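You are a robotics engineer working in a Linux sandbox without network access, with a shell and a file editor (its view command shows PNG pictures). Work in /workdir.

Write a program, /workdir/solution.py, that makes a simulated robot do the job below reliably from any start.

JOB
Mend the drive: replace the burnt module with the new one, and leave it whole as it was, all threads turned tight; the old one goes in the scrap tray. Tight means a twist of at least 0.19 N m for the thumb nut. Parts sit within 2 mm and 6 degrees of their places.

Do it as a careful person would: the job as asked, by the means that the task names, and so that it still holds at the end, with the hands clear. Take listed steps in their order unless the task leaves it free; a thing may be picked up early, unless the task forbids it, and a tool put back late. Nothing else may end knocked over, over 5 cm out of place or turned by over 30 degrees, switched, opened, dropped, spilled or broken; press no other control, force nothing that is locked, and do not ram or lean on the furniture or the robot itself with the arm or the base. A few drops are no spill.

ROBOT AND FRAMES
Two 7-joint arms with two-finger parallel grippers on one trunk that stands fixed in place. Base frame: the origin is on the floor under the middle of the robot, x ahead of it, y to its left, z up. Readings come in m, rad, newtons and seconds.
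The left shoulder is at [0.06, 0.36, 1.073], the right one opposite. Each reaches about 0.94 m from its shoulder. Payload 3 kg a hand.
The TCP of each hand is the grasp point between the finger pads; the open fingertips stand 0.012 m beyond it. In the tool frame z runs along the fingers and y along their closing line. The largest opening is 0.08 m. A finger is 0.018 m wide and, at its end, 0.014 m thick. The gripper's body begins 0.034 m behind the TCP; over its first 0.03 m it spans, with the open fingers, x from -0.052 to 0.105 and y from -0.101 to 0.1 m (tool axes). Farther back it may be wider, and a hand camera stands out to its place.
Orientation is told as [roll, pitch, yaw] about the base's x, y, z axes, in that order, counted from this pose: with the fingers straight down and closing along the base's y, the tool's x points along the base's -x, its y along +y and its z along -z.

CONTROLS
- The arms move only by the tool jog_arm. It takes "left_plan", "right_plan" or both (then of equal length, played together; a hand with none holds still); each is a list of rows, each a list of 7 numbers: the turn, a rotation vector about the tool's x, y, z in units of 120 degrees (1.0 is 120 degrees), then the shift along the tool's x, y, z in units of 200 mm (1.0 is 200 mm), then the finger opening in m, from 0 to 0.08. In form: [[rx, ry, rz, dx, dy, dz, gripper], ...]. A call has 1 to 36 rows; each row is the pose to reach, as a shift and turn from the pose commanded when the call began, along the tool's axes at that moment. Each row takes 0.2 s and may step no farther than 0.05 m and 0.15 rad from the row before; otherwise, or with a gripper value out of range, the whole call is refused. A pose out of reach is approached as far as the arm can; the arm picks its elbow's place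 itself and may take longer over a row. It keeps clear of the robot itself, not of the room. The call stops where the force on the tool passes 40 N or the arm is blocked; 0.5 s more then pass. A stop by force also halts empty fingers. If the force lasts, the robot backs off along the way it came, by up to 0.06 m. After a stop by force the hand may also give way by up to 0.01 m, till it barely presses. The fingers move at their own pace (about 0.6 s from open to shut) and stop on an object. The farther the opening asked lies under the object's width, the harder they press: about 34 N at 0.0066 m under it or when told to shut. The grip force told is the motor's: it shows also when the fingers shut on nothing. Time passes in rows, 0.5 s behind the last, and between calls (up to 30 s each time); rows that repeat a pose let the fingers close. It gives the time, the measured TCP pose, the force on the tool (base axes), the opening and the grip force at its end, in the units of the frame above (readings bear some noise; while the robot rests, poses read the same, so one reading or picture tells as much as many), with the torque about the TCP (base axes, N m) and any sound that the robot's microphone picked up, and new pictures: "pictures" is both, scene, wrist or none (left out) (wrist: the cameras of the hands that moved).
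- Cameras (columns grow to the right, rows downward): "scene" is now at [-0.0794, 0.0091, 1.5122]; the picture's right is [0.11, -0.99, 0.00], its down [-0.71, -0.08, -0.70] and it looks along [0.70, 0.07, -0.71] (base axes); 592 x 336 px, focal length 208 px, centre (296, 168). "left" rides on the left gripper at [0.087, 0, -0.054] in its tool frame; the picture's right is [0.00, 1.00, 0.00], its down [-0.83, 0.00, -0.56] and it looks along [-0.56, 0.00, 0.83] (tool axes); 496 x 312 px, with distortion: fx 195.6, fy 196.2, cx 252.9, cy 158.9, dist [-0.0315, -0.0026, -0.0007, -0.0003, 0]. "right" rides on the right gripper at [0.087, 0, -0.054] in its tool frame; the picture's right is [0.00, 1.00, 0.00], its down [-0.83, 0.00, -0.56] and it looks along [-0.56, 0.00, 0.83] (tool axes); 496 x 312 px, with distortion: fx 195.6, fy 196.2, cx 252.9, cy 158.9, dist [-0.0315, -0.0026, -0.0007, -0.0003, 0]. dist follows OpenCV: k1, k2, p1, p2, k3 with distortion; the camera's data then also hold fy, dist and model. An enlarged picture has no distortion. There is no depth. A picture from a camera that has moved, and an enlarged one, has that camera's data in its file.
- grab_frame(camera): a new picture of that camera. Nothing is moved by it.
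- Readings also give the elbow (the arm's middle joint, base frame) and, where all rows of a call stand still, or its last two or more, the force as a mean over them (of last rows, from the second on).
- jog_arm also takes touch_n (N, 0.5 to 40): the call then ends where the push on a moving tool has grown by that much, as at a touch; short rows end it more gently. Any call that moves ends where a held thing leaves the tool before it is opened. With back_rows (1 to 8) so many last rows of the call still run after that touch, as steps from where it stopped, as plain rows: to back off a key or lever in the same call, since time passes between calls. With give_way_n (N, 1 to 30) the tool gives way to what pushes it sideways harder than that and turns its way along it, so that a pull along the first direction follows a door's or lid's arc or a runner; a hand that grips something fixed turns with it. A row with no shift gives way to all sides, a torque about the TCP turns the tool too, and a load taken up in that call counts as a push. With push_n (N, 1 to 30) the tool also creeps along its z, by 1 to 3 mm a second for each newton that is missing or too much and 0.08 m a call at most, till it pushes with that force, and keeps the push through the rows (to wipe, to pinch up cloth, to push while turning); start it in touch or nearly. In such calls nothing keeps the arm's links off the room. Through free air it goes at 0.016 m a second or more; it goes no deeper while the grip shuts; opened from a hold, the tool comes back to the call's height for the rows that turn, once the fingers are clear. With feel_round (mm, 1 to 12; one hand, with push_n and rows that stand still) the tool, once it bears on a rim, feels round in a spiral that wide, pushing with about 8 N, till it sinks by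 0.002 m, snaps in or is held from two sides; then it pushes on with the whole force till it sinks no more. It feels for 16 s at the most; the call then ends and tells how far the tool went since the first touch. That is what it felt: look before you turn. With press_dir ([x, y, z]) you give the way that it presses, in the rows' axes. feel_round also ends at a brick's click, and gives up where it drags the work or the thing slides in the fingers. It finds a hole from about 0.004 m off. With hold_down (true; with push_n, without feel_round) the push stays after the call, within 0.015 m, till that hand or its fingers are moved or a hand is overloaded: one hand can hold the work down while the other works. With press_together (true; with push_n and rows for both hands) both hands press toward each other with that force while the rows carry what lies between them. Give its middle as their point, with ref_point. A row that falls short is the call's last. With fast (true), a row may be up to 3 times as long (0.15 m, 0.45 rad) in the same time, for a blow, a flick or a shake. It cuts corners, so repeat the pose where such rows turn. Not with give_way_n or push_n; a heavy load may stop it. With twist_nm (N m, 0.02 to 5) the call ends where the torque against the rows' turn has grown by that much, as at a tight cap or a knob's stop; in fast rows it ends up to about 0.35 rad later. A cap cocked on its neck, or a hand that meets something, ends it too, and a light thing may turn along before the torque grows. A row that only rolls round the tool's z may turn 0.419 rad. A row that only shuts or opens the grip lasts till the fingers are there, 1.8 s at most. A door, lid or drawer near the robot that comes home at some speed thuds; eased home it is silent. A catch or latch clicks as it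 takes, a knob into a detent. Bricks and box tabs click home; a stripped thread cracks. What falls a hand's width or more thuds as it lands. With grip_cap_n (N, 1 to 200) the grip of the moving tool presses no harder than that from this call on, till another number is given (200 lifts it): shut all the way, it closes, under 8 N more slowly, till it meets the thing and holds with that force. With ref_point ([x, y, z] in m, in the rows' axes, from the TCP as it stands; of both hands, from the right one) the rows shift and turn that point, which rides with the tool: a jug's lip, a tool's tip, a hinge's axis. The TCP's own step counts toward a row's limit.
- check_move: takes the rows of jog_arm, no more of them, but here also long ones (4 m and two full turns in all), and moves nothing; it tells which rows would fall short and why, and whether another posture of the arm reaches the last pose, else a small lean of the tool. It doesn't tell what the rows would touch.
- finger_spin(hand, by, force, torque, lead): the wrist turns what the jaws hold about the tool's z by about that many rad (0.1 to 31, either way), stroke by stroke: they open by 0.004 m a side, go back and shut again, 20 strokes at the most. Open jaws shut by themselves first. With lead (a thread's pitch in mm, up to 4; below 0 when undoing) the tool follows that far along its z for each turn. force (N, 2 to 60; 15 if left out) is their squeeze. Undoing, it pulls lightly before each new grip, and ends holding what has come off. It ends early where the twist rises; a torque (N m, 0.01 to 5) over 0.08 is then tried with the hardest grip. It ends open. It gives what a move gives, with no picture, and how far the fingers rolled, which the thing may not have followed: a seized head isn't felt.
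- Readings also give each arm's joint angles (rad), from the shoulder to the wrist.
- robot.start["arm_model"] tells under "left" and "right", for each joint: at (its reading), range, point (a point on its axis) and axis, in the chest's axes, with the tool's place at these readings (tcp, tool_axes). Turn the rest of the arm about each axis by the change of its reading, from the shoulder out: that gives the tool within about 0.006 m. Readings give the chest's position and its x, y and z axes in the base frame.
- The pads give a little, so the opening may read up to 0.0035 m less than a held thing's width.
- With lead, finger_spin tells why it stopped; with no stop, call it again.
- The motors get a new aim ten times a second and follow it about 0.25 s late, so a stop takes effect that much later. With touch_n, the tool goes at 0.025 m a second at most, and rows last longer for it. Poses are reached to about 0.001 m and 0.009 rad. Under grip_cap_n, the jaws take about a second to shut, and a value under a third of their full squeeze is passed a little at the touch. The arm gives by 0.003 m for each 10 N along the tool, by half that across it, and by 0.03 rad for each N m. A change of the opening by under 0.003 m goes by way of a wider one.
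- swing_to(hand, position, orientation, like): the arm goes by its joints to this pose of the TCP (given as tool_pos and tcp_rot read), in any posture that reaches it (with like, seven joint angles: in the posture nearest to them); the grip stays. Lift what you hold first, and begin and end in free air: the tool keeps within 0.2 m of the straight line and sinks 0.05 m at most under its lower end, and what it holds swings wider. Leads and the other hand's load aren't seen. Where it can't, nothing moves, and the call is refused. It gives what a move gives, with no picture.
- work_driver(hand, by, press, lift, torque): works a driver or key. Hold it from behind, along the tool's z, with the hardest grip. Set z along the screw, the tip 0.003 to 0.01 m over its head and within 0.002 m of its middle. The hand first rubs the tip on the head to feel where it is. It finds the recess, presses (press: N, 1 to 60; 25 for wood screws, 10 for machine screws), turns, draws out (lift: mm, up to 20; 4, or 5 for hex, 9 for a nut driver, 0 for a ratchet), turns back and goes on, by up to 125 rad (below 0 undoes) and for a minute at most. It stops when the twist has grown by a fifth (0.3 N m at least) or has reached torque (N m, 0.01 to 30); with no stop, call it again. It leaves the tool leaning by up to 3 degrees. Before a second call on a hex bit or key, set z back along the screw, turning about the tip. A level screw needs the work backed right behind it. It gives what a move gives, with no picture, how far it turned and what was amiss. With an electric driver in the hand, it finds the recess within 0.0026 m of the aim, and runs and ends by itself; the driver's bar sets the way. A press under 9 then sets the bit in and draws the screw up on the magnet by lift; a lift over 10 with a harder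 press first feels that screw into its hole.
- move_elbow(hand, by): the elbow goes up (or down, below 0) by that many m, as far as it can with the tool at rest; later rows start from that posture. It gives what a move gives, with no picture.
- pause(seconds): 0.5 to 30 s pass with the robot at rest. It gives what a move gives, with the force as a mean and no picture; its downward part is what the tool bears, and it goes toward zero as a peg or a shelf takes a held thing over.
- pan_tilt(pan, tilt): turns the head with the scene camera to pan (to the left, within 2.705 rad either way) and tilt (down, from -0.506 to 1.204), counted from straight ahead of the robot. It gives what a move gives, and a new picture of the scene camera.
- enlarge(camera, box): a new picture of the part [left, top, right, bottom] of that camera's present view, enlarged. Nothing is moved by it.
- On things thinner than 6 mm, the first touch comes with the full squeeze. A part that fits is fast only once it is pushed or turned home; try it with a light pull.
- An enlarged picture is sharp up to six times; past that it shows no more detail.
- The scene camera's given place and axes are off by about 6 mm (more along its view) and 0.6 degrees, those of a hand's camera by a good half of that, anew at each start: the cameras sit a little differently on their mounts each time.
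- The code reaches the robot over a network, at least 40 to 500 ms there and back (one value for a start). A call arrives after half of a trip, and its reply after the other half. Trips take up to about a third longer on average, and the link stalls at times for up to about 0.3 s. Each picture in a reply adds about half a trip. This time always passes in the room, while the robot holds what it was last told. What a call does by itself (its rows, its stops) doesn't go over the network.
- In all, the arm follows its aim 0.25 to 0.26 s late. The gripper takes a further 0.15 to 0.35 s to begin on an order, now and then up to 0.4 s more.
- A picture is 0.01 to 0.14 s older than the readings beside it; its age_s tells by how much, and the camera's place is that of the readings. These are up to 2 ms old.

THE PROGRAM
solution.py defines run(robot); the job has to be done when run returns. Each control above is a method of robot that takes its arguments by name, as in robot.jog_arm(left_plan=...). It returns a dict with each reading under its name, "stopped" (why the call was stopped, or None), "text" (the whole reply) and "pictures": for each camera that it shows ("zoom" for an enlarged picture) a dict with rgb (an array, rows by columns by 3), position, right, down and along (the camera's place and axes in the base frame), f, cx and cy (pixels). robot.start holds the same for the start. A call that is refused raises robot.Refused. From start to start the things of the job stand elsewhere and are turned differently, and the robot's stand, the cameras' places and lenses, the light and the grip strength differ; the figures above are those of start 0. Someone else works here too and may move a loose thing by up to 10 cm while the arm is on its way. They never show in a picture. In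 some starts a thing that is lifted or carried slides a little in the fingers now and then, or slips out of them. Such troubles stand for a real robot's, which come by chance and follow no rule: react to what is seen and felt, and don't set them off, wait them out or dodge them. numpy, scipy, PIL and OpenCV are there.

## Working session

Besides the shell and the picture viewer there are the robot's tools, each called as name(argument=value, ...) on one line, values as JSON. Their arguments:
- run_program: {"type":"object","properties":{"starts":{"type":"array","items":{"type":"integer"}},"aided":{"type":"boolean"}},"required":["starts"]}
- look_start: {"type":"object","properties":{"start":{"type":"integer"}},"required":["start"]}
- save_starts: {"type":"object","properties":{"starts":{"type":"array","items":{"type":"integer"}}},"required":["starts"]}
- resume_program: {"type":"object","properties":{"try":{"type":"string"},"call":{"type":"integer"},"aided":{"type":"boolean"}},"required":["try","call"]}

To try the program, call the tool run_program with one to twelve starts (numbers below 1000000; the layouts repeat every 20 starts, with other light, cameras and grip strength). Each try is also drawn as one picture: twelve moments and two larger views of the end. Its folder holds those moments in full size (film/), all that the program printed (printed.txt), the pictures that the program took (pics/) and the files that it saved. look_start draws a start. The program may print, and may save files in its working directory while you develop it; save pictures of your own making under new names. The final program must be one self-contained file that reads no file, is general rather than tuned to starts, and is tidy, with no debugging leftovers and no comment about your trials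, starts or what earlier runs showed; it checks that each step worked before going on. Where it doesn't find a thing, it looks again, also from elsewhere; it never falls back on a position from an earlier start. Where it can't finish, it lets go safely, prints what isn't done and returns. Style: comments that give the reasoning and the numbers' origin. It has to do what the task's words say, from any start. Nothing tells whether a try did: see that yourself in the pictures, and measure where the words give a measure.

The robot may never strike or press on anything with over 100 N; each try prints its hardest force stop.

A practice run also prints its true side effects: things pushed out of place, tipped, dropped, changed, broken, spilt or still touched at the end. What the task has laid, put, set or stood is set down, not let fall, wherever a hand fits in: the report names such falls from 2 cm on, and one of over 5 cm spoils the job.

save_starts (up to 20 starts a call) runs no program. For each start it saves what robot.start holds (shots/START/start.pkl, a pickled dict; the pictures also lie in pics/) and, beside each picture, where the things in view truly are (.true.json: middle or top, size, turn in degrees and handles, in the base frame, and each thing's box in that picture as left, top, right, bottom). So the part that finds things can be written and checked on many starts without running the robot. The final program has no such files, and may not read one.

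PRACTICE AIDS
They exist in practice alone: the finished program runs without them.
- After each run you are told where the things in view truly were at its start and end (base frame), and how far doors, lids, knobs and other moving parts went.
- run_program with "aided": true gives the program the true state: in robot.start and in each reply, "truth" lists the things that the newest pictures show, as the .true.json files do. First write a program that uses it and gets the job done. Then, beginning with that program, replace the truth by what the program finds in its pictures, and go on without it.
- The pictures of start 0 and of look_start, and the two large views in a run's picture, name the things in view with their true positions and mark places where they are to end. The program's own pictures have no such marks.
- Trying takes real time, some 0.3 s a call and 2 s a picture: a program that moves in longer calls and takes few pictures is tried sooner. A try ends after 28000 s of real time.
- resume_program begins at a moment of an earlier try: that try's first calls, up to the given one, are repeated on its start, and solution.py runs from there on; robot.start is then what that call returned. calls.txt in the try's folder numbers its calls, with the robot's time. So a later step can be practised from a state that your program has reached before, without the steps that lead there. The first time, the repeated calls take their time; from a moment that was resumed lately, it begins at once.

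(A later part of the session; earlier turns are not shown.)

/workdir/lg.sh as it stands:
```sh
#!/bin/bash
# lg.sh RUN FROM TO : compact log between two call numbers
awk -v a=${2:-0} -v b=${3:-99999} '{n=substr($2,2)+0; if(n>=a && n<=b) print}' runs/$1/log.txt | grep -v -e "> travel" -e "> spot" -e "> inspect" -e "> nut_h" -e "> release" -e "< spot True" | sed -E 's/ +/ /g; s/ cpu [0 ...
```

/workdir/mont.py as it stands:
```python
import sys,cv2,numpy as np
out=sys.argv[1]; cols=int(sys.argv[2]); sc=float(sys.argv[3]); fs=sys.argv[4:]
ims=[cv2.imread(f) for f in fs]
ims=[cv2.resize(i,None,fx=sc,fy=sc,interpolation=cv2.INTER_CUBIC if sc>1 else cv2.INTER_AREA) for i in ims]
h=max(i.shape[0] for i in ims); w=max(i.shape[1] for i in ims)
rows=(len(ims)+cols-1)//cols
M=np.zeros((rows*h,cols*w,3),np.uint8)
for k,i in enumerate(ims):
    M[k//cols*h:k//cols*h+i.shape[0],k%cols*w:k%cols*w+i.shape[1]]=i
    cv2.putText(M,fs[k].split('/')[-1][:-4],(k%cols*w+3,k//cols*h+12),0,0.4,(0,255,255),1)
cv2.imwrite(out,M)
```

```bash
cd /workdir; cat dev/e19.py; cat runs/023_start1/log.txt | cut -c1-250 | head -40; echo; cat dev/e20.py; cut -c1-200 runs/024_start2/log.txt | tail -42
```

```text
def run(robot):
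    L=Arm(robot,'left'); Rr=Arm(robot,'right')
    nuts=[np.array(thing(robot.start,'thumb nut',i)['centre']) for i in range(2)]
    D=thing(robot.start,'motor drive'); yaw=np.radians(D['yaw'])
    Rr.go([0.35,-0.40,1.15])
    def state(tag):
        h=[l for l in L.last['text'].split('\n') if 'hear' in l]; T=L.last['left_torque'][2]; y=np.degrees(L.last['left_tcp_rot'][2]); st=L.last['stopped'] is not None; t=L.last['time_s']
        r=zoom(L,L.p-Z*0.01,1.2,'x'); print(tag,'t',t,'tool',round(y,1),'T',T,st,[(t['name'][:5],t['yaw'],t['foot_top_z']) for t in r['truth'] if t['name'] in('thumb nut','motor drive','finger guard')],h)
    n=nuts[0]; L.go([n[0],n[1],0.88],down(yaw+np.pi),g=0.04); fine(L,flat(n)+Z*0.8395,L.R); L.go(g=0.0); state('grip')
    mode=int(D['yaw'])
    if mode==-129:
        for thr in (0.1,0.15,0.2,0.25,0.3,0.35,0.4,0.5,0.6):
            raw(L,roll_rows(0,0.8,0,0,0.0,0.03),twist_nm=thr); state(f'thr {thr}'); L.sync(robot.pause(seconds=3))
        for k in range(3):
            raw(L,roll_rows(0,0.5,0,0,0.0,0.05),push_n=15); state('push')
    elif mode==-119:
        for k in range(14):
            raw(L,[[0,0,-0.1,0,0,0,0.0]]); state('undo')
        for k in range(24):
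            raw(L,[[0,0,0.1,0,0,0,0.0]]); state('redo')
    elif mode==-163:
        raw(L,roll_rows(0,-1.0,0,0,0.0)); state('undo')
        for tq in (0.19,0.25,0.35):
            r=robot.finger_spin(hand='left',by=3.0,torque=tq,lead=1.0); L.sync(r); txt(r); state(f'spin {tq}')
    else:
        for sp in (0.4,0.2,0.1,0.05):
            raw(L,roll_rows(0,-2.0,0,0,0.0)); state('undo')
            raw(L,roll_rows(0,1.5,0,0,0.0)) if sp<0.1 else None
            raw(L,roll_rows(0,3.0 if sp>0.07 else 1.5,0,0,0.0,sp),twist_nm=0.12); state(f'speed {sp}')
grip t 9.2 tool 16.8 T -0.02 False [('motor', -163.0, [0.74, 0.833]), ('finge', -163.0, [0.813, 0.823]), ('thumb', -163.0, [0.823, 0.838]), ('thumb', -163.0, [0.823, 0.838])] []
undo t 10.6 tool 74.3 T 0.02 False [('motor', -163.0, [0.74, 0.833]), ('finge', -163.0, [0.813, 0.823]), ('thumb', -128.0, [0.823, 0.838]), ('thumb', -163.0, [0.823, 0.838])] []
      TEXT ['fingers rolled: 0.209', 'strokes: 2', 'stopped: the twist at the wrist rose to the torque asked for']
spin 0.19 t 23.7 tool 51.0 T 0.02 True [('motor', -163.0, [0.74, 0.833]), ('finge', -163.0, [0.813, 0.823]), ('thumb', -152.0, [0.823, 0.838]), ('thumb', -163.0, [0.823, 0.838])] []
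      TEXT ['fingers rolled: 0.035', 'strokes: 2', 'stopped: the twist at the wrist rose to the torque asked for']
spin 0.25 t 37.4 tool 42.3 T 0.02 True [('motor', -163.0, [0.74, 0.833]), ('finge', -163.0, [0.813, 0.823]), ('thumb', -155.0, [0.823, 0.838]), ('thumb', -163.0, [0.823, 0.838])] []
      TEXT ['fingers rolled: 3.002', 'strokes: 2']
spin 0.35 t 48.3 tool -129.7 T 0.01 False [('motor', -163.0, [0.74, 0.833]), ('finge', -163.0, [0.813, 0.823]), ('thumb', -155.0, [0.823, 0.838]), ('thumb', -163.0, [0.823, 0.838])] []

def run(robot):
    L=Arm(robot,'left'); Rr=Arm(robot,'right')
    nuts=[np.array(thing(robot.start,'thumb nut',i)['centre']) for i in range(2)]
    Rr.go([0.35,-0.40,1.15])
    def state(tag):
        h=[l for l in L.last['text'].split('\n') if 'hear' in l]; T=L.last['left_torque'][2]; y=np.degrees(L.last['left_tcp_rot'][2]); st=L.last['stopped'] is not None; t=L.last['time_s']
        r=zoom(L,L.p-Z*0.01,1.2,'x'); g=lambda n:thing(r,n)
        print(tag,'t',t,'tool',round(y),'z',L.last['left_tool_pos'][2],'T',T,'F',L.last['left_ft_force'],L.last['left_finger_gap'],'STOP' if st else '','D',g('motor drive')['yaw'],'G',g('finger guard')['foot_top_z'],'N',g('thumb nut')['yaw'],g('thumb nut')['centre'][2],g('thumb nut')['foot_top_z'],h)
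        return r
    S=4.712; G=0.0205
    n=nuts[0]; L.go([n[0],n[1],0.88],down(-1.2),g=0.04); raw(L,roll_rows(0,L.last['left_joint angles'][6]+3.1,0,0,0.036)); fine(L,flat(n)+Z*0.8395,L.R)
    for k in range(11):
        g=0.0 if k==0 else G
        raw(L,[[0,0,0,0,0,0,g]]+roll_rows(0,-S,0,-S/6283,g))
        if k>=6:
            p=L.p; r=L.go(L.p+Z*0.005,step=0.001,touch_n=3.5); state('pull')
            if not r['stopped']: break
            L.go(p)
        raw(L,[[0,0,0,0,0,0,0.034]]+roll_rows(0,S,0,0,0.034))
    L.go(L.p+Z*0.006); state('off')
    var=int(abs(thing(robot.start,'motor drive')['yaw']))%4
    raw(L,roll_rows(0,0.3*var,0,0,G))
    L.go(L.p-Z*0.016,step=0.0015,touch_n=[3,6,3,6][var]); state('touch')
    r=raw(L,roll_rows(0,S-0.3*var,0,0,G,0.3),push_n=[2,3,5,8][var]); L.sync(r); state('start')
    for k in range(10):
        raw(L,[[0,0,0,0,0,0,0.034]]+roll_rows(0,-S,0,0,0.034)); raw(L,[[0,0,0,0,0,0,G]])
        r=raw(L,roll_rows(0,S,0,S/6283,G),twist_nm=0.12); state('turn')
        if r['stopped']: break
    raw(L,[[0,0,0,0,0,0,0.034]]+roll_rows(0,L.last['left_joint angles'][6]-1.6,0,0,0.034)); raw(L,[[0,0,0,0,0,0,0.0]])
    for k in range(20):
        raw(L,[[0,0,0.15,0,0,0,0.0]]); state('step')
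STOPPED stopped in row 3 (left hand): the force on the tool changed by as much as was asked; the commanded pose now lies on the row's line, as far along as the tool got
pull t 59.3 tool 77 z 0.8448 T 0.02 F [0.2, 0.3, 0.5] 0.0236 STOP D -118.0 G [0.813, 0.823] N -36.0 0.836 [0.828, 0.843] []
STOPPED stopped in row 5 (left hand): the force on the tool changed by as much as was asked; the commanded pose now lies on the row's line, as far along as the tool got
pull t 69.8 tool 76 z 0.847 T 0.01 F [-2.5, -0.4, 0.5] 0.0237 STOP D -118.0 G [0.813, 0.823] N -127.0 0.836 [0.829, 0.844] []
pull t 80.5 tool 76 z 0.8515 T 0.01 F [0.0, -0.7, -0.9] 0.0236  D -118.0 G [0.813, 0.823] N 143.0 0.842 [0.834, 0.849] []
off t 81.8 tool 76 z 0.8568 T -0.01 F [0.6, -0.9, -0.3] 0.0236  D -118.0 G [0.813, 0.823] N 143.0 0.847 [0.84, 0.855] []
STOPPED stopped in row 9 (left hand): the force on the tool changed by as much as was asked; the commanded pose now lies on the row's line, as far along as the tool got
touch t 86.2 tool 24 z 0.8501 T 0.01 F [-0.2, 0.5, 0.2] 0.0236 STOP D -118.0 G [0.813, 0.823] N 92.0 0.84 [0.833, 0.848] []
start t 89.9 tool 166 z 0.8451 T 0.02 F [1.0, 0.6, 4.5] 0.0236  D -118.0 G [0.813, 0.823] N -126.0 0.836 [0.828, 0.843] []
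turn t 99.6 tool 166 z 0.8403 T -0.04 F [1.1, -0.4, -1.0] 0.0237  D -118.0 G [0.813, 0.823] N -36.0 0.835 [0.828, 0.843] []
turn t 108.8 tool 166 z 0.8398 T -0.03 F [0.3, 0.3, 0.0] 0.0235  D -118.0 G [0.813, 0.823] N 54.0 0.834 [0.827, 0.842] []
turn t 118.0 tool 166 z 0.8394 T -0.02 F [0.4, -0.6, 0.3] 0.0239  D -118.0 G [0.813, 0.823] N 144.0 0.834 [0.826, 0.841] []
turn t 127.2 tool 166 z 0.8401 T 0.04 F [-1.1, 1.6, 3.7] 0.0237  D -118.0 G [0.813, 0.823] N -127.0 0.833 [0.825, 0.84] []
turn t 136.1 tool 166 z 0.8382 T 0.0 F [-1.6, 2.8, -0.3] 0.0238  D -118.0 G [0.813, 0.823] N -37.0 0.832 [0.825, 0.84] []
turn t 145.0 tool 166 z 0.8373 T 0.02 F [0.7, 0.8, 0.0] 0.0237  D -118.0 G [0.813, 0.823] N 53.0 0.831 [0.824, 0.839] []
turn t 154.0 tool 166 z 0.8373 T -0.03 F [-0.9, 2.4, -0.4] 0.0238  D -118.0 G [0.813, 0.823] N 143.0 0.831 [0.823, 0.838] []
turn t 161.0 tool 10 z 0.8369 T -0.03 F [0.4, -1.5, 0.1] 0.0238 STOP D -119.0 G [0.813, 0.823] N 78.0 0.83 [0.823, 0.838] []
step t 165.7 tool 73 z 0.8369 T 0.21 F [-0.2, -0.6, -0.1] 0.0253  D -119.0 G [0.813, 0.823] N 69.0 0.83 [0.823, 0.838] []
step t 167.1 tool 65 z 0.8369 T 0.22 F [3.5, -0.7, 0.3] 0.0253  D -119.0 G [0.813, 0.823] N 63.0 0.83 [0.823, 0.838] []
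step t 168.3 tool 56 z 0.8368 T 0.15 F [-0.7, -0.7, 0.6] 0.025  D -119.0 G [0.813, 0.823] N 63.0 0.83 [0.823, 0.838] []
step t 169.6 tool 47 z 0.8368 T -0.16 F [-0.5, 0.1, 0.1] 0.0241  D -119.0 G [0.813, 0.823] N 63.0 0.83 [0.823, 0.838] []
step t 171.7 tool 39 z 0.8368 T 0.45 F [0.0, -0.5, 0.2] 0.0236  D -119.0 G [0.813, 0.823] N 63.0 0.83 [0.823, 0.838] []
step t 173.1 tool 31 z 0.8368 T 0.44 F [0.5, -3.4, -1.2] 0.0237  D -126.0 G [0.813, 0.823] N 56.0 0.83 [0.823, 0.838] []
step t 174.3 tool 22 z 0.8367 T 0.43 F [0.0, -2.8, 0.2] 0.0241  D -131.0 G [0.813, 0.823] N 51.0 0.83 [0.823, 0.838] []
step t 175.5 tool 13 z 0.8368 T 0.34 F [2.1, -3.1, -0.1] 0.0246  D -135.0 G [0.813, 0.823] N 47.0 0.83 [0.823, 0.838] []
step t 176.9 tool 5 z 0.8369 T 0.32 F [1.6, -3.3, -0.4] 0.025  D -135.0 G [0.813, 0.823] N 47.0 0.83 [0.823, 0.838] []
step t 178.2 tool -4 z 0.8371 T 0.14 F [1.6, -2.1, -0.1] 0.0248  D -135.0 G [0.813, 0.823] N 47.0 0.83 [0.823, 0.838] []
step t 179.4 tool -13 z 0.8376 T -0.06 F [0.7, -3.0, -0.9] 0.0246  D -135.0 G [0.813, 0.823] N 47.0 0.83 [0.823, 0.838] []
step t 180.8 tool -21 z 0.8376 T 0.37 F [0.6, -4.0, -0.7] 0.0238  D -135.0 G [0.813, 0.823] N 47.0 0.83 [0.823, 0.838] []
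step t 182.1 tool -30 z 0.8375 T 0.43 F [-3.3, -3.4, 1.0] 0.0236  D -140.0 G [0.813, 0.823] N 42.0 0.83 [0.823, 0.838] []
step t 183.4 tool -38 z 0.8375 T 0.42 F [0.6, -2.5, 0.5] 0.0247  D -144.0 G [0.813, 0.823] N 38.0 0.83 [0.823, 0.838] []
step t 184.6 tool -47 z 0.8375 T 0.34 F [0.5, -1.3, 0.1] 0.0251  D -145.0 G [0.813, 0.823] N 37.0 0.83 [0.823, 0.838] []
step t 185.9 tool -56 z 0.8377 T 0.14 F [-0.2, -0.6, -1.6] 0.0248  D -145.0 G [0.813, 0.823] N 37.0 0.83 [0.823, 0.838] []
step t 187.2 tool -65 z 0.838 T -0.1 F [2.1, -0.1, -3.8] 0.0242  D -145.0 G [0.813, 0.823] N 38.0 0.83 [0.823, 0.838] []
step t 189.3 tool -73 z 0.8382 T -0.03 F [-1.0, -0.5, 0.9] 0.0236  D -145.0 G [0.813, 0.823] N 38.0 0.83 [0.823, 0.838] []
step t 190.5 tool -81 z 0.8382 T 0.6 F [-0.1, -1.0, 3.2] 0.0237  D -145.0 G [0.813, 0.823] N 37.0 0.83 [0.823, 0.838] []
step t 191.8 tool -89 z 0.8381 T 0.41 F [0.7, 0.2, 3.1] 0.0247  D -145.0 G [0.813, 0.823] N 37.0 0.83 [0.823, 0.838] []
```

```bash
cd /workdir; for s in 3 2; do grep -v STOPPED runs/023_start$s/log.txt | sed -E "s/\('finge[^)]*\), //; s/, \[0\.[0-9]+, 0\.[0-9]+\]//g" | cut -c1-150; echo; done; grep STOPPED runs/023_start3/log.txt | head -2
```

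```text
grip t 9.5 tool 50.9 T 0.03 False [('motor', -129.0), ('thumb', -129.0), ('thumb', -129.0)] []
thr 0.1 t 10.5 tool 50.4 T -0.14 True [('motor', -129.0), ('thumb', -129.0), ('thumb', -129.0)] []
thr 0.15 t 15.1 tool 49.7 T -0.19 True [('motor', -129.0), ('thumb', -128.0), ('thumb', -129.0)] []
thr 0.2 t 19.8 tool 49.0 T -0.23 True [('motor', -129.0), ('thumb', -127.0), ('thumb', -129.0)] []
thr 0.25 t 26.9 tool 30.5 T -0.22 True [('motor', -129.0), ('thumb', -127.0), ('thumb', -129.0)] []
thr 0.3 t 31.7 tool 28.5 T -0.02 True [('motor', -129.0), ('thumb', -129.0), ('thumb', -129.0)] []
thr 0.35 t 36.4 tool 27.6 T -0.12 True [('motor', -129.0), ('thumb', -129.0), ('thumb', -129.0)] []
thr 0.4 t 41.1 tool 27.0 T -0.08 True [('motor', -129.0), ('thumb', -129.0), ('thumb', -129.0)] []
thr 0.5 t 45.7 tool 26.8 T 0.01 True [('motor', -129.0), ('thumb', -129.0), ('thumb', -129.0)] []
thr 0.6 t 56.1 tool -18.1 T 0.49 False [('motor', -129.0), ('thumb', -129.0), ('thumb', -129.0)] []
push t 62.4 tool -47.5 T 0.09 False [('motor', -129.0), ('thumb', -129.0), ('thumb', -129.0)] []
push t 65.0 tool -75.5 T 0.57 False [('motor', -129.0), ('thumb', -129.0), ('thumb', -129.0)] []
push t 67.7 tool -104.7 T 0.3 False [('motor', -134.0), ('thumb', -135.0), ('thumb', -134.0)] []

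grip t 10.5 tool 61.1 T 0.03 False [('motor', -119.0), ('thumb', -119.0), ('thumb', -119.0)] []
undo t 11.9 tool 66.4 T -0.17 False [('motor', -119.0), ('thumb', -118.0), ('thumb', -119.0)] []
undo t 13.2 tool 72.2 T -0.05 False [('motor', -119.0), ('thumb', -118.0), ('thumb', -119.0)] []
undo t 14.5 tool 78.4 T 0.08 False [('motor', -119.0), ('thumb', -119.0), ('thumb', -119.0)] []
undo t 15.8 tool 83.6 T -0.21 False [('motor', -119.0), ('thumb', -118.0), ('thumb', -119.0)] []
undo t 17.1 tool 89.2 T -0.24 False [('motor', -119.0), ('thumb', -113.0), ('thumb', -119.0)] []
undo t 18.3 tool 95.0 T -0.16 False [('motor', -119.0), ('thumb', -108.0), ('thumb', -119.0)] []
undo t 19.5 tool 100.9 T -0.11 False [('motor', -119.0), ('thumb', -102.0), ('thumb', -119.0)] []
undo t 20.8 tool 106.8 T -0.07 False [('motor', -119.0), ('thumb', -96.0), ('thumb', -119.0)] []
undo t 22.1 tool 112.6 T 0.01 False [('motor', -119.0), ('thumb', -90.0), ('thumb', -119.0)] []
undo t 23.4 tool 118.1 T 0.01 False [('motor', -119.0), ('thumb', -85.0), ('thumb', -119.0)] []
undo t 24.7 tool 123.9 T 0.0 False [('motor', -119.0), ('thumb', -79.0), ('thumb', -119.0)] []
undo t 26.0 tool 129.7 T -0.03 False [('motor', -118.0), ('thumb', -73.0), ('thumb', -118.0)] []
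undo t 27.3 tool 135.7 T 0.0 False [('motor', -118.0), ('thumb', -67.0), ('thumb', -118.0)] []
undo t 28.8 tool 141.3 T 0.0 False [('motor', -118.0), ('thumb', -61.0), ('thumb', -118.0)] []
redo t 30.1 tool 135.6 T -0.02 False [('motor', -118.0), ('thumb', -67.0), ('thumb', -118.0)] []
redo t 31.4 tool 129.8 T -0.02 False [('motor', -118.0), ('thumb', -73.0), ('thumb', -118.0)] []
redo t 32.6 tool 124.0 T 0.05 False [('motor', -118.0), ('thumb', -79.0), ('thumb', -118.0)] []
redo t 33.9 tool 118.6 T -0.02 False [('motor', -118.0), ('thumb', -84.0), ('thumb', -118.0)] []
redo t 35.2 tool 112.5 T 0.05 False [('motor', -118.0), ('thumb', -90.0), ('thumb', -118.0)] []
redo t 36.6 tool 107.1 T 0.06 False [('motor', -118.0), ('thumb', -96.0), ('thumb', -118.0)] []
redo t 37.9 tool 101.4 T 0.1 False [('motor', -118.0), ('thumb', -101.0), ('thumb', -118.0)] []
redo t 39.2 tool 95.8 T 0.21 False [('motor', -118.0), ('thumb', -107.0), ('thumb', -118.0)] []
redo t 40.5 tool 90.4 T 0.27 False [('motor', -118.0), ('thumb', -112.0), ('thumb', -118.0)] []
redo t 41.8 tool 84.6 T 0.3 False [('motor', -119.0), ('thumb', -117.0), ('thumb', -119.0)] []
redo t 43.0 tool 79.5 T 0.65 False [('motor', -120.0), ('thumb', -120.0), ('thumb', -120.0)] []
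redo t 44.3 tool 73.5 T 0.5 False [('motor', -120.0), ('thumb', -120.0), ('thumb', -120.0)] []
redo t 45.6 tool 67.5 T 0.37 False [('motor', -120.0), ('thumb', -120.0), ('thumb', -120.0)] []
redo t 46.9 tool 61.6 T 0.27 False [('motor', -120.0), ('thumb', -120.0), ('thumb', -120.0)] []
redo t 48.1 tool 55.6 T 0.15 False [('motor', -120.0), ('thumb', -120.0), ('thumb', -120.0)] []
redo t 49.4 tool 49.7 T 0.03 False [('motor', -120.0), ('thumb', -120.0), ('thumb', -120.0)] []
redo t 50.7 tool 43.5 T -0.05 False [('motor', -120.0), ('thumb', -120.0), ('thumb', -120.0)] []
redo t 51.9 tool 38.4 T 0.12 False [('motor', -120.0), ('thumb', -120.0), ('thumb', -120.0)] []
redo t 53.2 tool 33.3 T 0.49 False [('motor', -121.0), ('thumb', -121.0), ('thumb', -121.0)] []
redo t 54.5 tool 27.4 T 0.56 False [('motor', -122.0), ('thumb', -122.0), ('thumb', -122.0)] []
redo t 55.8 tool 21.6 T 0.42 False [('motor', -122.0), ('thumb', -122.0), ('thumb', -122.0)] []
redo t 57.1 tool 15.8 T 0.33 False [('motor', -122.0), ('thumb', -122.0), ('thumb', -122.0)] []
redo t 58.4 tool 9.6 T 0.23 False [('motor', -122.0), ('thumb', -122.0), ('thumb', -122.0)] []
redo t 59.7 tool 3.7 T 0.07 False [('motor', -122.0), ('thumb', -122.0), ('thumb', -122.0)] []
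```

```bash
cd /workdir; ./lg.sh 025_start3 38 47 | tail -14; echo; ./lg.sh 025_start6 120 150 | grep -v "^.*#1[23][0-9] jog n[12] rz-\?0.0" | tail -42
```

```text
110.5 #39 jog n13 rz-4.71 d [-0. -0. -0.7] g20.5 -> [745.1 109.8 844.9] j7 2.08 gap 23.9 F [-0.5, 0.2, 0.7] Tz 0.01 
112.2 #40 jog n6 rz-0.00 d [0. -0. -5.] g20.5 {'touch_n': 3.5} -> [746.1 109.9 849.5] j7 2.08 gap 23.9 F [-0.4, -0.3, 0.0] Tz 0.03 
113.4 #41 jog n1 rz0.00 d [0. 0. 0.] g0.0 -> [746.1 110. 849.2] j7 2.08 gap 23.4 F [0.7, 0.0, -0.4] Tz 0.02 
113.4 #41 > lift
114.6 #42 jog n3 rz-0.00 d [0. -0. -16.3] g0.0 -> [745.8 109.2 865.7] j7 2.07 gap 23.4 F [1.1, 0.9, -1.4] Tz 0.03 
114.6 #43 match m030_43_first_nut 0.73 (745.7 108.9 850.0 y119.3 t0.2) ERR [-0.3 -0.1 0.5] y22.3 tilt 0
114.6 #43 < held first nut tool off grip [0.1 0.2 0.4] [0. 0.2 -0.] ERR [-0.3 -0.1 0.5] y22.3 tilt 0
114.6 #43 > park
116.1 #44 jog n23 rz-2.92 d [14.1 61.7 34.8] g0.0 -> [742.6 107.1 865.] j7 2.07 gap 23.4 F [0.0, -0.7, -0.9] Tz -0.01 
116.1 #44 PRINT Stopped, as row 1 steps farther than a row can; nothing moved. Not done: take the first nut off; take the second nut off; lift the finger guard off; lift the fan off; lift th
116.1 #44 > recover
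116.1 #44 > park
117.1 #45 jog n23 rz-2.80 d [4.1 58.9 34.] g0.0 -> [741.6 106.1 864.7] j7 2.07 gap 23.4 F [0.0, -0.1, -0.9] Tz 0.03 
117.1 #45 PRINT The hand can't be taken clear.

300.6 #123 jog n4 rz-0.00 d [0.1 0.1 -30.] g60.4 -> [518.5 40.8 783.9] j7 0.98 gap 60.4 F [-0.1, -0.1, -0.4] Tz -0.05 
300.6 #123 > set_aside heat sink
300.6 #123 > pick heat sink
302.6 #124 jog n6 rz0.00 d [-143.6 -40.1 -99.8] g80.0 -> [669.1 53.1 882.6] j7 0.82 gap 80.0 F [0.4, -0.1, 0.7] Tz 0.03 
302.6 #125 match m042_125_drive 0.59 (667.3 55.2 740.0 y-158.8 t0.0) ERR [0.3 0.2 -0.] y0.2 tilt 0
302.6 #125 match m043_125_heat_sink 0.57 (667.2 54.9 774.0 y-158.8 t0.0) ERR [0.2 -0.1 -0.] y0.2 tilt 0
305.0 #126 jog n3 rz0.00 d [1. 2.4 55.6] g66.0 -> [668.3 54.5 825.6] j7 0.83 gap 66.2 F [-0.1, 0.3, -0.5] Tz 0.01 
309.7 #130 jog n6 rz-0.00 d [-0. -0. 21.6] g66.0 {'touch_n': 10} -> [666.6 55.3 793.3] j7 0.82 gap 66.2 F [-0.6, 0.5, -0.2] Tz -0.01 
312.4 #132 > lift
315.7 #133 jog n13 rz-0.00 d [-0.4 -0.4 -75.1] g0.0 -> [667.9 54.2 869.] j7 0.83 gap 49.7 F [-0.3, -0.3, -1.5] Tz -0.01 
315.7 #134 match m044_134_heat_sink 0.60 (668.0 54.8 848.4 y-158.9 t0.2) ERR [-0. 0.8 0.4] y0.1 tilt 0
315.7 #134 < held heat sink tool off grip [0. -0.3 -0.8] [0. -0.4 -0.1] ERR [-0. 0.8 0.4] y0.1 tilt 0
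315.7 #134 > park
318.9 #135 jog n9 rz0.00 d [7.2 115.8 89.8] g0.0 -> [620.2 158.4 778.9] j7 0.69 gap 49.7 F [0.7, -0.2, -1.6] Tz 0.0 
318.9 #136 match m045_136_heat_sink 0.61 (620.1 158.9 758.1 y-158.9 t0.2) ERR [0.1 0.8 0.1] y0.1 tilt 0
318.9 #136 < held heat sink tool off grip [0.1 -0.3 -0.8] [0.1 -0.3 -0.1] ERR [0.1 0.8 0.1] y0.1 tilt 0
318.9 #136 > set_down
322.7 #137 jog n11 rz-0.00 d [-0.2 1.1 20.1] g0.0 {'touch_n': 5} -> [619.5 160.8 760.5] j7 0.68 gap 49.7 F [0.2, -0.1, -0.8] Tz 0.0 TOUCH11ged by as muc 
325.4 #139 jog n4 rz0.00 d [-0.1 -0.1 -30.] g60.7 -> [618.9 160.3 790.6] j7 0.69 gap 60.5 F [0.2, -0.1, 0.3] Tz 0.02 
325.4 #139 > scrap burnt module
325.4 #139 > pick burnt module
329.1 #140 jog n15 rz1.57 d [-7.7 -115.7 -91.8] g80.0 -> [666.8 55.1 882.4] j7 -0.61 gap 79.3 F [-0.6, -0.4, 0.3] Tz 0.01 
329.1 #141 match m046_141_drive 0.67 (667.6 54.9 740.0 y-158.7 t0.0) ERR [0.6 -0.1 -0.] y0.3 tilt 0
329.1 #141 match m047_141_burnt_module 0.65 (667.6 54.9 760.0 y-158.7 t0.0) ERR [0.6 -0.1 -0.] y0.3 tilt 0
331.8 #142 jog n5 rz0.00 d [46.6 0.4 81.8] g50.0 -> [650.8 98.2 801.7] j7 -0.87 gap 49.5 F [-0.5, 0.0, 0.1] Tz -0.05 
333.1 #143 jog n3 rz-0.00 d [-20.4 0.1 17.5] g50.0 -> [660.6 76.9 789.] j7 -0.81 gap 49.5 F [-0.4, -0.7, -0.3] Tz 0.0 
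333.9 #144 jog n1 rz0.00 d [-1.8 -1.5 -1.6] g50.0 -> [659.4 74.8 791.4] j7 -0.83 gap 49.5 F [-0.1, 0.2, 0.1] Tz 0.02 
335.4 #145 jog n4 rz-0.00 d [0.3 0.4 13.6] g50.0 {'touch_n': 10} -> [660.7 70.9 778.9] j7 -0.81 gap 49.5 F [0.1, 0.2, -0.1] Tz -0.01 
336.3 #146 jog n1 rz0.00 d [0.5 0.6 0.5] g50.0 -> [661.8 71.6 778.8] j7 -0.82 gap 49.5 F [-0.5, 0.1, 0.1] Tz -0.02 
338.1 #147 jog n1 rz0.00 d [0. 0. 0.] g0.0 -> [661.2 71.4 778.] j7 -0.81 gap 39.0 F [-0.4, 0.5, -0.7] Tz 0.0 
338.1 #147 > lift
340.7 #148 jog n7 rz-0.00 d [4.3 0. -20.1] g0.0 -> [657.7 81.5 795.9] j7 -0.83 gap 0.0 F [0.7, -0.3, -0.8] Tz -0.01 STOP stopped in row 7 (left hand): the held thing left the tool; the comma
340.7 #148 !! TROUBLE the burnt module slipped out of the fingers
340.7 #148 !! TROUBLE the burnt module slipped out of the fingers
340.7 #148 !! TROUBLE the burnt module slipped out of the fingers
340.7 #148 PRINT the burnt module slipped out of the fingers; trying again
340.7 #148 > recover
342.0 #149 jog n1 rz0.00 d [0. 0. 0.] g35.0 -> [657.7 81.5 796.] j7 -0.83 gap 34.8 F [-0.2, 0.1, 0.2] Tz 0.02 
343.5 #150 jog n4 rz-0.00 d [-8.8 0.1 -28.7] g35.0 -> [658.4 81.2 825.] j7 -0.83 gap 34.8 F [0.1, 0.5, -1.0] Tz -0.03 
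343.5 #150 > scrap burnt module
343.5 #150 > pick burnt module
343.5 #150 > seek burnt module
```

```bash
cd /workdir; ./lg.sh 025_start6 150 158 | grep -v -e "match.* 0\.[0-2]" | cut -c1-150| head -30; ls runs/025_start6/pics | tail -12 | tr '\n' ' '; python mont.py v/a.png 2 1.0 $(ls runs/025_start6/m0[5-9]*burnt*.jpg | tail -4)
```

```text
343.5 #150 jog n4 rz-0.00 d [-8.8 0.1 -28.7] g35.0 -> [658.4 81.2 825.] j7 -0.83 gap 34.8 F [0.1, 0.5, -1.0] Tz -0.03 
343.5 #150 > scrap burnt module
343.5 #150 > pick burnt module
343.5 #150 > seek burnt module
344.9 #151 jog n4 rz-0.18 d [-21.9 -5.6 -113.6] g35.0 -> [647.9 89. 940.1] j7 -0.49 gap 34.8 F [-0.4, -0.6, 0.9] Tz 0.01 
344.9 #152 match m048_152_drive 0.59 (667.2 54.8 740.0 y-158.7 t0.0) ERR [0.2 -0.2 -0.] y0.3 tilt 0
344.9 #152 match m049_152_scrap_tray 0.58 (600.9 -189.4 740.0 y45.6 t0.0) ERR [-0.1 1.6 0.5] y0.6 tilt 0
344.9 #152 match m050_152_burnt_module 0.77 (664.2 60.5 772.4 y-158.1 t170.3) ERR [-1.2 1.5 -3.5] y-0.1 tilt 8
344.9 #152 match m051_152_burnt_module 0.46 (706.8 -229.0 837.1 y-18.6 t165.1) ERR [40. -285.4 61.4] y-40.6 tilt 8
344.9 #152 match m052_152_burnt_module 0.32 (1016.9 174.7 754.2 y-0.0 t175.2) ERR [350.4 116.6 -21.7] y-22.0 tilt 8
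344.9 #152 match m053_152_burnt_module 0.66 (601.6 -243.0 731.0 y46.9 t39.7) ERR [-61.3 -304.2 -32.6] y24.9 tilt 8
344.9 #152 match m054_152_burnt_module 0.39 (926.7 267.0 757.0 y135.6 t100.6) ERR [255.7 204.1 -13.3] y-66.4 tilt 8
344.9 #152 > confirm burnt module
353.2 #153 jog n9 rz1.01 d [-34.4 -1.9 81.1] g80.0 -> [664.5 60.1 860.] j7 -1.36 gap 80.2 F [-0.5, 1.3, -0.5] Tz -0.01 
357.4 #155 jog n16 rz-1.70 d [-0.2 0.9 34.7] g80.0 -> [665.4 60.4 825.5] j7 0.18 gap 80.2 F [0.0, -0.1, 0.0] Tz 0.02 
357.4 #156 match m055_156_burnt_module 0.45 (661.3 59.9 774.6 y22.2 t168.0) ERR [-4. 0.6 -1.3] y0.2 tilt 8
357.4 #156 < confirm True (661.3 59.9 774.6 y22.2 t168.0) ERR [-4. 0.6 -1.3] y0.2 tilt 8
357.4 #156 > stand_up burnt module
357.4 #156 !! TROUBLE the burnt module doesn't lie upright
357.4 #156 !! TROUBLE the burnt module doesn't lie upright
357.4 #156 !! TROUBLE the burnt module doesn't lie upright
357.4 #156 PRINT the burnt module doesn't lie upright; trying again
357.4 #156 > recover
358.8 #157 jog n1 rz0.00 d [0. 0. 0.] g80.0 -> [665.4 60.3 825.5] j7 0.18 gap 80.2 F [-0.2, -0.4, -0.3] Tz -0.01 
360.3 #158 jog n4 rz0.00 d [0.1 -0.1 -30.] g80.0 -> [665.1 60. 855.4] j7 0.18 gap 80.2 F [-0.6, 0.3, -0.6] Tz 0.03 
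360.3 #158 > scrap burnt module
360.3 #158 > pick burnt module
185_zoom.json 185_zoom.png 187_zoom.json 187_zoom.png 192_zoom.json 192_zoom.png 196_zoom.json 196_zoom.png 200_zoom.json 200_zoom.png 204_zoom.json 204_zoom.png 
```

View /workdir/v/a.png

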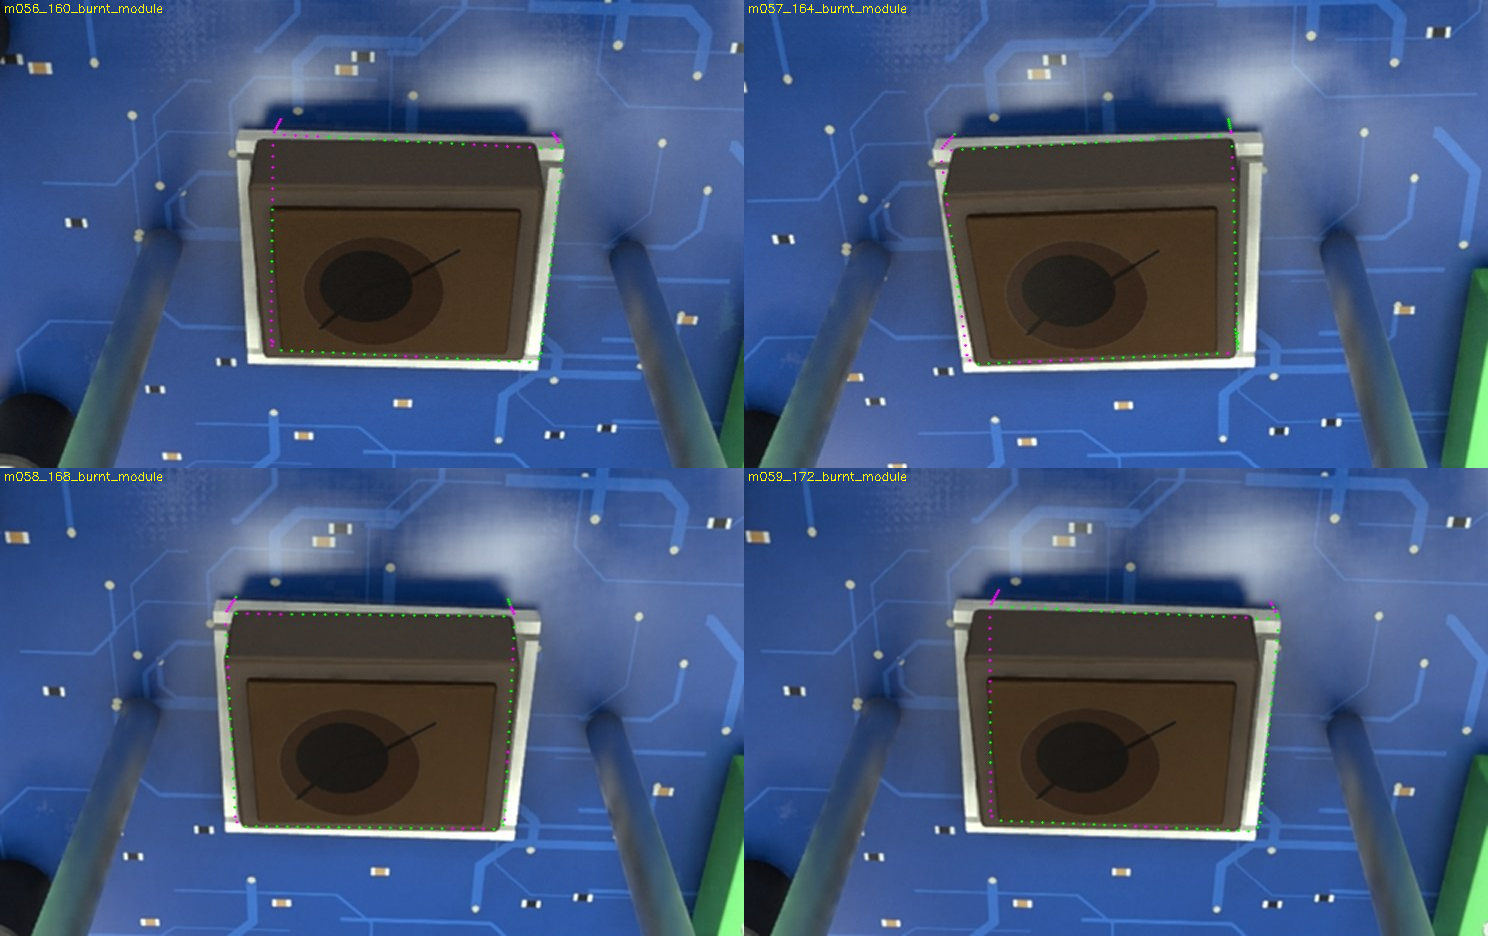

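```bash
cd /workdir; for s in 6 5; do echo start $s; grep "< held" runs/025_start$s/log.txt | sed -E 's/ +/ /g; s/tool off grip//; s/< held//' | cut -c1-110; done; grep -n -i -E "left the tool|slid|slip" runs/0[01]*/log.txt runs/02[0-4]*/log.txt runs/0*/printed.txt | cut -c1-200 | head
```

```text
start 6
 127.7 #43  first nut  [ 1.5 -0.3 0.4] [-0.1 1.3 -0. ] ERR [-0. 1.8 -0.7] y-22.3 tilt 0
 130.8 #45  first nut  [ 1.2 -0.3 0.6] [-0.1 1. -0. ] ERR [ 0.5 1.3 -0.5] y21.9 tilt 1
 244.8 #88  second nut  [ 0.3 -0.2 -1.4] [-0.1 1.4 -0. ] ERR [-0.4 1.1 -0.4] y22.5 tilt 1
 249.0 #90  second nut  [-0.1 -0.3 -1.1] [-0.2 1.3 -0. ] ERR [ 1.1 0.6 -0.6] y21.8 tilt 2
 268.8 #104  finger guard  [-0.2 -0.3 -1.3] [-0.3 0.3 0.1] ERR [0.5 0.4 0.3] y0.2 tilt 0
 272.3 #106  finger guard  [-0.3 -0.3 -1.2] [-0.3 0.2 0.1] ERR [0.3 0.2 0.3] y0.2 tilt 0
 290.5 #118  fan  [ 0.2 -0.3 -0. ] [-0.3 0.2 -0.2] ERR [ 1.2 0.8 -0.4] y0.2 tilt 0
 294.2 #120  fan  [ 0.1 -0.4 0.1] [-0.4 0.2 -0.1] ERR [0.5 0.3 0.2] y0.2 tilt 0
 315.7 #134  heat sink  [ 0. -0.3 -0.8] [ 0. -0.4 -0.1] ERR [-0. 0.8 0.4] y0.1 tilt 0
 318.9 #136  heat sink  [ 0.1 -0.3 -0.8] [ 0.1 -0.3 -0.1] ERR [0.1 0.8 0.1] y0.1 tilt 0
start 5
 137.9 #47  first nut  [-0.8 0.1 0.1] [0. 0.5 0. ] ERR [-0.1 0.4 0.4] y21.4 tilt 0
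 141.2 #49  first nut  [-0.1 0.1 -0.4] [0.1 1.2 0. ] ERR [-0.3 0.3 -0.3] y21.7 tilt 0
 245.8 #86  second nut  [0.2 0.1 0.7] [-0. 0.6 -0. ] ERR [0.5 1. 0.1] y22.0 tilt 0
 249.1 #88  second nut  [-0.1 0.1 0.9] [0. 0.6 0. ] ERR [-0.3 0.5 0.5] y-22.1 tilt 1
 273.1 #101  finger guard  [0.7 0.1 0.1] [-0.1 0.4 -0. ] ERR [-0.3 0.3 0.1] y-0.4 tilt 0
 276.5 #103  finger guard  [0.6 0.1 0.2] [-0. 0.2 -0. ] ERR [ 0.2 -0.2 0.7] y-0.4 tilt 0
 297.1 #115  fan  [1.5 0.2 0.4] [0.1 0.6 0. ] ERR [-0.7 0.1 -1. ] y0.2 tilt 0
 300.9 #117  fan  [1.4 0.2 0.5] [-0. 0.6 0. ] ERR [-0.5 -0.1 -0.3] y-0.3 tilt 1
 322.6 #129  heat sink  [0.7 0.2 0.5] [ 0.2 0.1 -0.1] ERR [0.3 0.7 0.7] y0.2 tilt 0
 326.6 #131  heat sink  [0.7 0.2 0.4] [ 0.1 0.2 -0.1] ERR [0.1 0.9 0.6] y0.3 tilt 0
 351.1 #145  burnt module  [3.8 0.1 1.2] [ 0. -16.4 0. ] ERR [-1. 0.1 -3.8] y0.5 tilt 0
 355.5 #148  burnt module  [2.5 0. 1.6] [ -0. -16.6 0. ] ERR [ 0.3 0.9 -3.6] y0.1 tilt 17
 364.7 #152  burnt module  [4. 0.1 1.8] [ 0. -23.5 0. ] ERR [-0.5 1. -5.7] y0.6 tilt 17
 370.4 #155  burnt module  [3.6 0.2 1.2] [ -0. -16.5 0. ] ERR [-0.2 0.2 -3.4] y-0.2 tilt 24
 388.9 #167  burnt module  [ 3.7 0.1 -0. ] [ 0.1 -17.1 -0. ] ERR [ 0.5 0.7 -3.9] y0.5 tilt 0
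 393.1 #170  burnt module  [3.4 0.2 0. ] [ 0.1 -17.2 -0. ] ERR [ 0.1 -0. -3.5] y0.5 tilt 17
 418.5 #185  new module  [2.8 0.1 2. ] [ -0.2 -16.4 0.1] ERR [-0. 0.6 -3.8] y-0.2 tilt 0
 422.7 #187  new module  [-1.1 0.1 2. ] [-0.2 -0.4 0.2] ERR [-0.3 -0.4 0.2] y-0.5 tilt 16
 425.8 #189  new module  [2.3 0.1 2.1] [ -0.2 -16.4 0.2] ERR [-0.2 0.1 -4. ] y0.4 tilt 0
 431.9 #194  new module  [11.8 -0.1 -2.1] [ -0.6 -17.4 0.4] ERR [11.5 0.4 -5.7] y-0.2 tilt 16
 434.7 #197  new module  [3.4 0.1 0.3] [ -0.5 -17.2 0.4] ERR [ 2.4 0.4 -5.9] y-0.4 tilt 17
 438.5 #201  new module  [ 0.4 -0. 2.7] [ -0.3 -16.3 0.2] ERR [-1. 0.7 -3.4] y-0.4 tilt 17
 449.7 #209  new module  [3.5 0.1 1.8] [ -0.1 -16.5 0.2] ERR [ 1.7 1.5 -3.8] y-0.1 tilt 16
 467.5 #220  new module  [4.7 0.1 0.6] [ 0.1 -16.9 -0. ] ERR [ 0.4 1.3 -4.4] y0.2 tilt 0
 471.6 #222  new module  [0.2 0.1 0.2] [ 0.1 -0.5 0. ] ERR [ 0. 0.3 -0.3] y0.3 tilt 17
 473.9 #224  new module  [4.3 0.1 0.7] [ 0.1 -17. 0. ] ERR [ 0.7 0.2 -3.6] y-0.5 tilt 0
 479.1 #229  new module  [0.3 0.2 0.1] [ 0.1 -0.5 0. ] ERR [ 0.3 -0.2 0.1] y-0.4 tilt 17
 484.3 #234  new module  [14. -0. -3.8] [ -0.2 -18.1 0.1] ERR [10.2 0.5 -9.3] y-0.3 tilt 0
 488.3 #238  new module  [ 7.4 0.4 -1.7] [ -0. -17.9 0.1] ERR [ 5.4 -0.3 -5.9] y0.1 tilt 17
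 497.7 #244  new module  [1.9 0.4 1.3] [ 0.1 -17. 0. ] ERR [-0.5 -1.2 -3.3] y-0.1 tilt 17
 517.2 #256  new module  [ 4.3 -0. 1. ] [ 0. -16.6 0. ] ERR [ 0.3 0.6 -4.1] y0.2 tilt 0
 520.9 #258  new module  [-0.2 0.2 0.8] [ 0. -0.1 -0.1] ERR [-0.4 -0.2 -0.2] y0.6 tilt 17
 523.3 #260  new module  [ 5.2 -0.1 0.6] [ 0. -16.6 -0.1] ERR [ 2.6 0.6 -4.8] y0.8 tilt 0
 527.3 #264  new module  [ 1.9 -0. 1.6] [ 0. -16.6 -0.1] ERR [-0.6 0.5 -4.1] y-0.1 tilt 17
 530.9 #268  new module  [2.4 0.1 1.4] [ 0. -16.5 -0.1] ERR [ 0.2 0.7 -4.2] y-0.0 tilt 17
 540.4 #275  new module  [-0.3 0.1 0.7] [-0. -0.1 -0.2] ERR [-0.3 -0.2 -0.2] y0.7 tilt 16
 558.8 #287  new module  [ 6.1 -0.2 0.1] [ -0. -16.8 -0. ] ERR [ 1.8 0.5 -4.7] y1.0 tilt 0
 562.0 #289  new module  [ 3.6 -0. 0.8] [ -0. -16.7 0. ] ERR [ 0.6 0.8 -4.2] y0.9 tilt 17
 565.5 #291  new module  [ 0.4 0.1 -0.1] [-0.1 0.1 -0.1] ERR [ 0. 0. -0.] y0.6 tilt 17
 582.7 #302  new module  [4.3 0. 0.3] [ 0.3 -17.1 -0.2] ERR [ 1.1 0.9 -3.9] y0.1 tilt 0
 586.5 #304  new module  [-0.2 0.1 -0. ] [ 0.3 -0.4 -0.1] ERR [ 0.4 0. -0.1] y0.2 tilt 17
 588.9 #306  new module  [3.9 0. 0.4] [ 0.3 -17.1 -0.1] ERR [-0.3 0.5 -4.1] y0.1 tilt 0
 592.8 #310  new module  [ 2.2 -0. 0.9] [ 0.3 -16.9 -0.1] ERR [-0.7 -0.1 -4.1] y0.0 tilt 17
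 596.5 #314  new module  [2.6 0. 0.7] [ 0.3 -16.9 -0.1] ERR [-0.3 0.1 -3.5] y-0.5 tilt 16
 606.3 #321  new module  [-0.2 0.1 -0.1] [ 0.3 -0.3 0. ] ERR [ 0.2 -0.3 -0.2] y0.1 tilt 17
 626.7 #335  new module  [ 0.2 -0. 0.4] [-0. 0. -0.] ERR [ 0.1 -0.1 -0.1] y0.3 tilt 0
 629.9 #337  new module  [ 3.8 -0. 1.1] [ 0. -16.7 -0. ] ERR [-0.1 0.2 -3.5] y0.5 tilt 0
 634.3 #339  new module  [0.3 0.1 0.4] [ 0. -0.3 0. ] ERR [0.5 0.5 0.5] y0.2 tilt 17
runs/012_start25/log.txt:7:STOPPED stopped in row 1 (left hand): the held thing left the tool; the commanded pose is now the measured one
runs/012_start27/log.txt:5:STOPPED stopped in row 7 (left hand): the held thing left the tool; the commanded pose is now the measured one
runs/012_start27/log.txt:6:carry 17.1 gap 0.0 ([-5.0, -99.0, 151.0], -29, 0, [0.496, 0.131, 0.747]) stopped in row 7 (left hand): the held thing left the tool; the commanded pose is now the measured o
runs/016_start3/log.txt:10:STOPPED stopped in row 3 (left hand): the held thing left the tool; the commanded pose is now the measured one
runs/025_start5/printed.txt:3:the new module has slid in the fingers; trying again
runs/025_start5/printed.txt:4:the new module has slid in the fingers; trying again
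runs/025_start5/printed.txt:5:the new module has slid in the fingers; trying again
runs/025_start5/printed.txt:6:the new module has slid in the fingers; trying again
runs/025_start5/printed.txt:7:the new module has slid in the fingers; trying again
runs/025_start5/printed.txt:8:the new module has slid in the fingers
```

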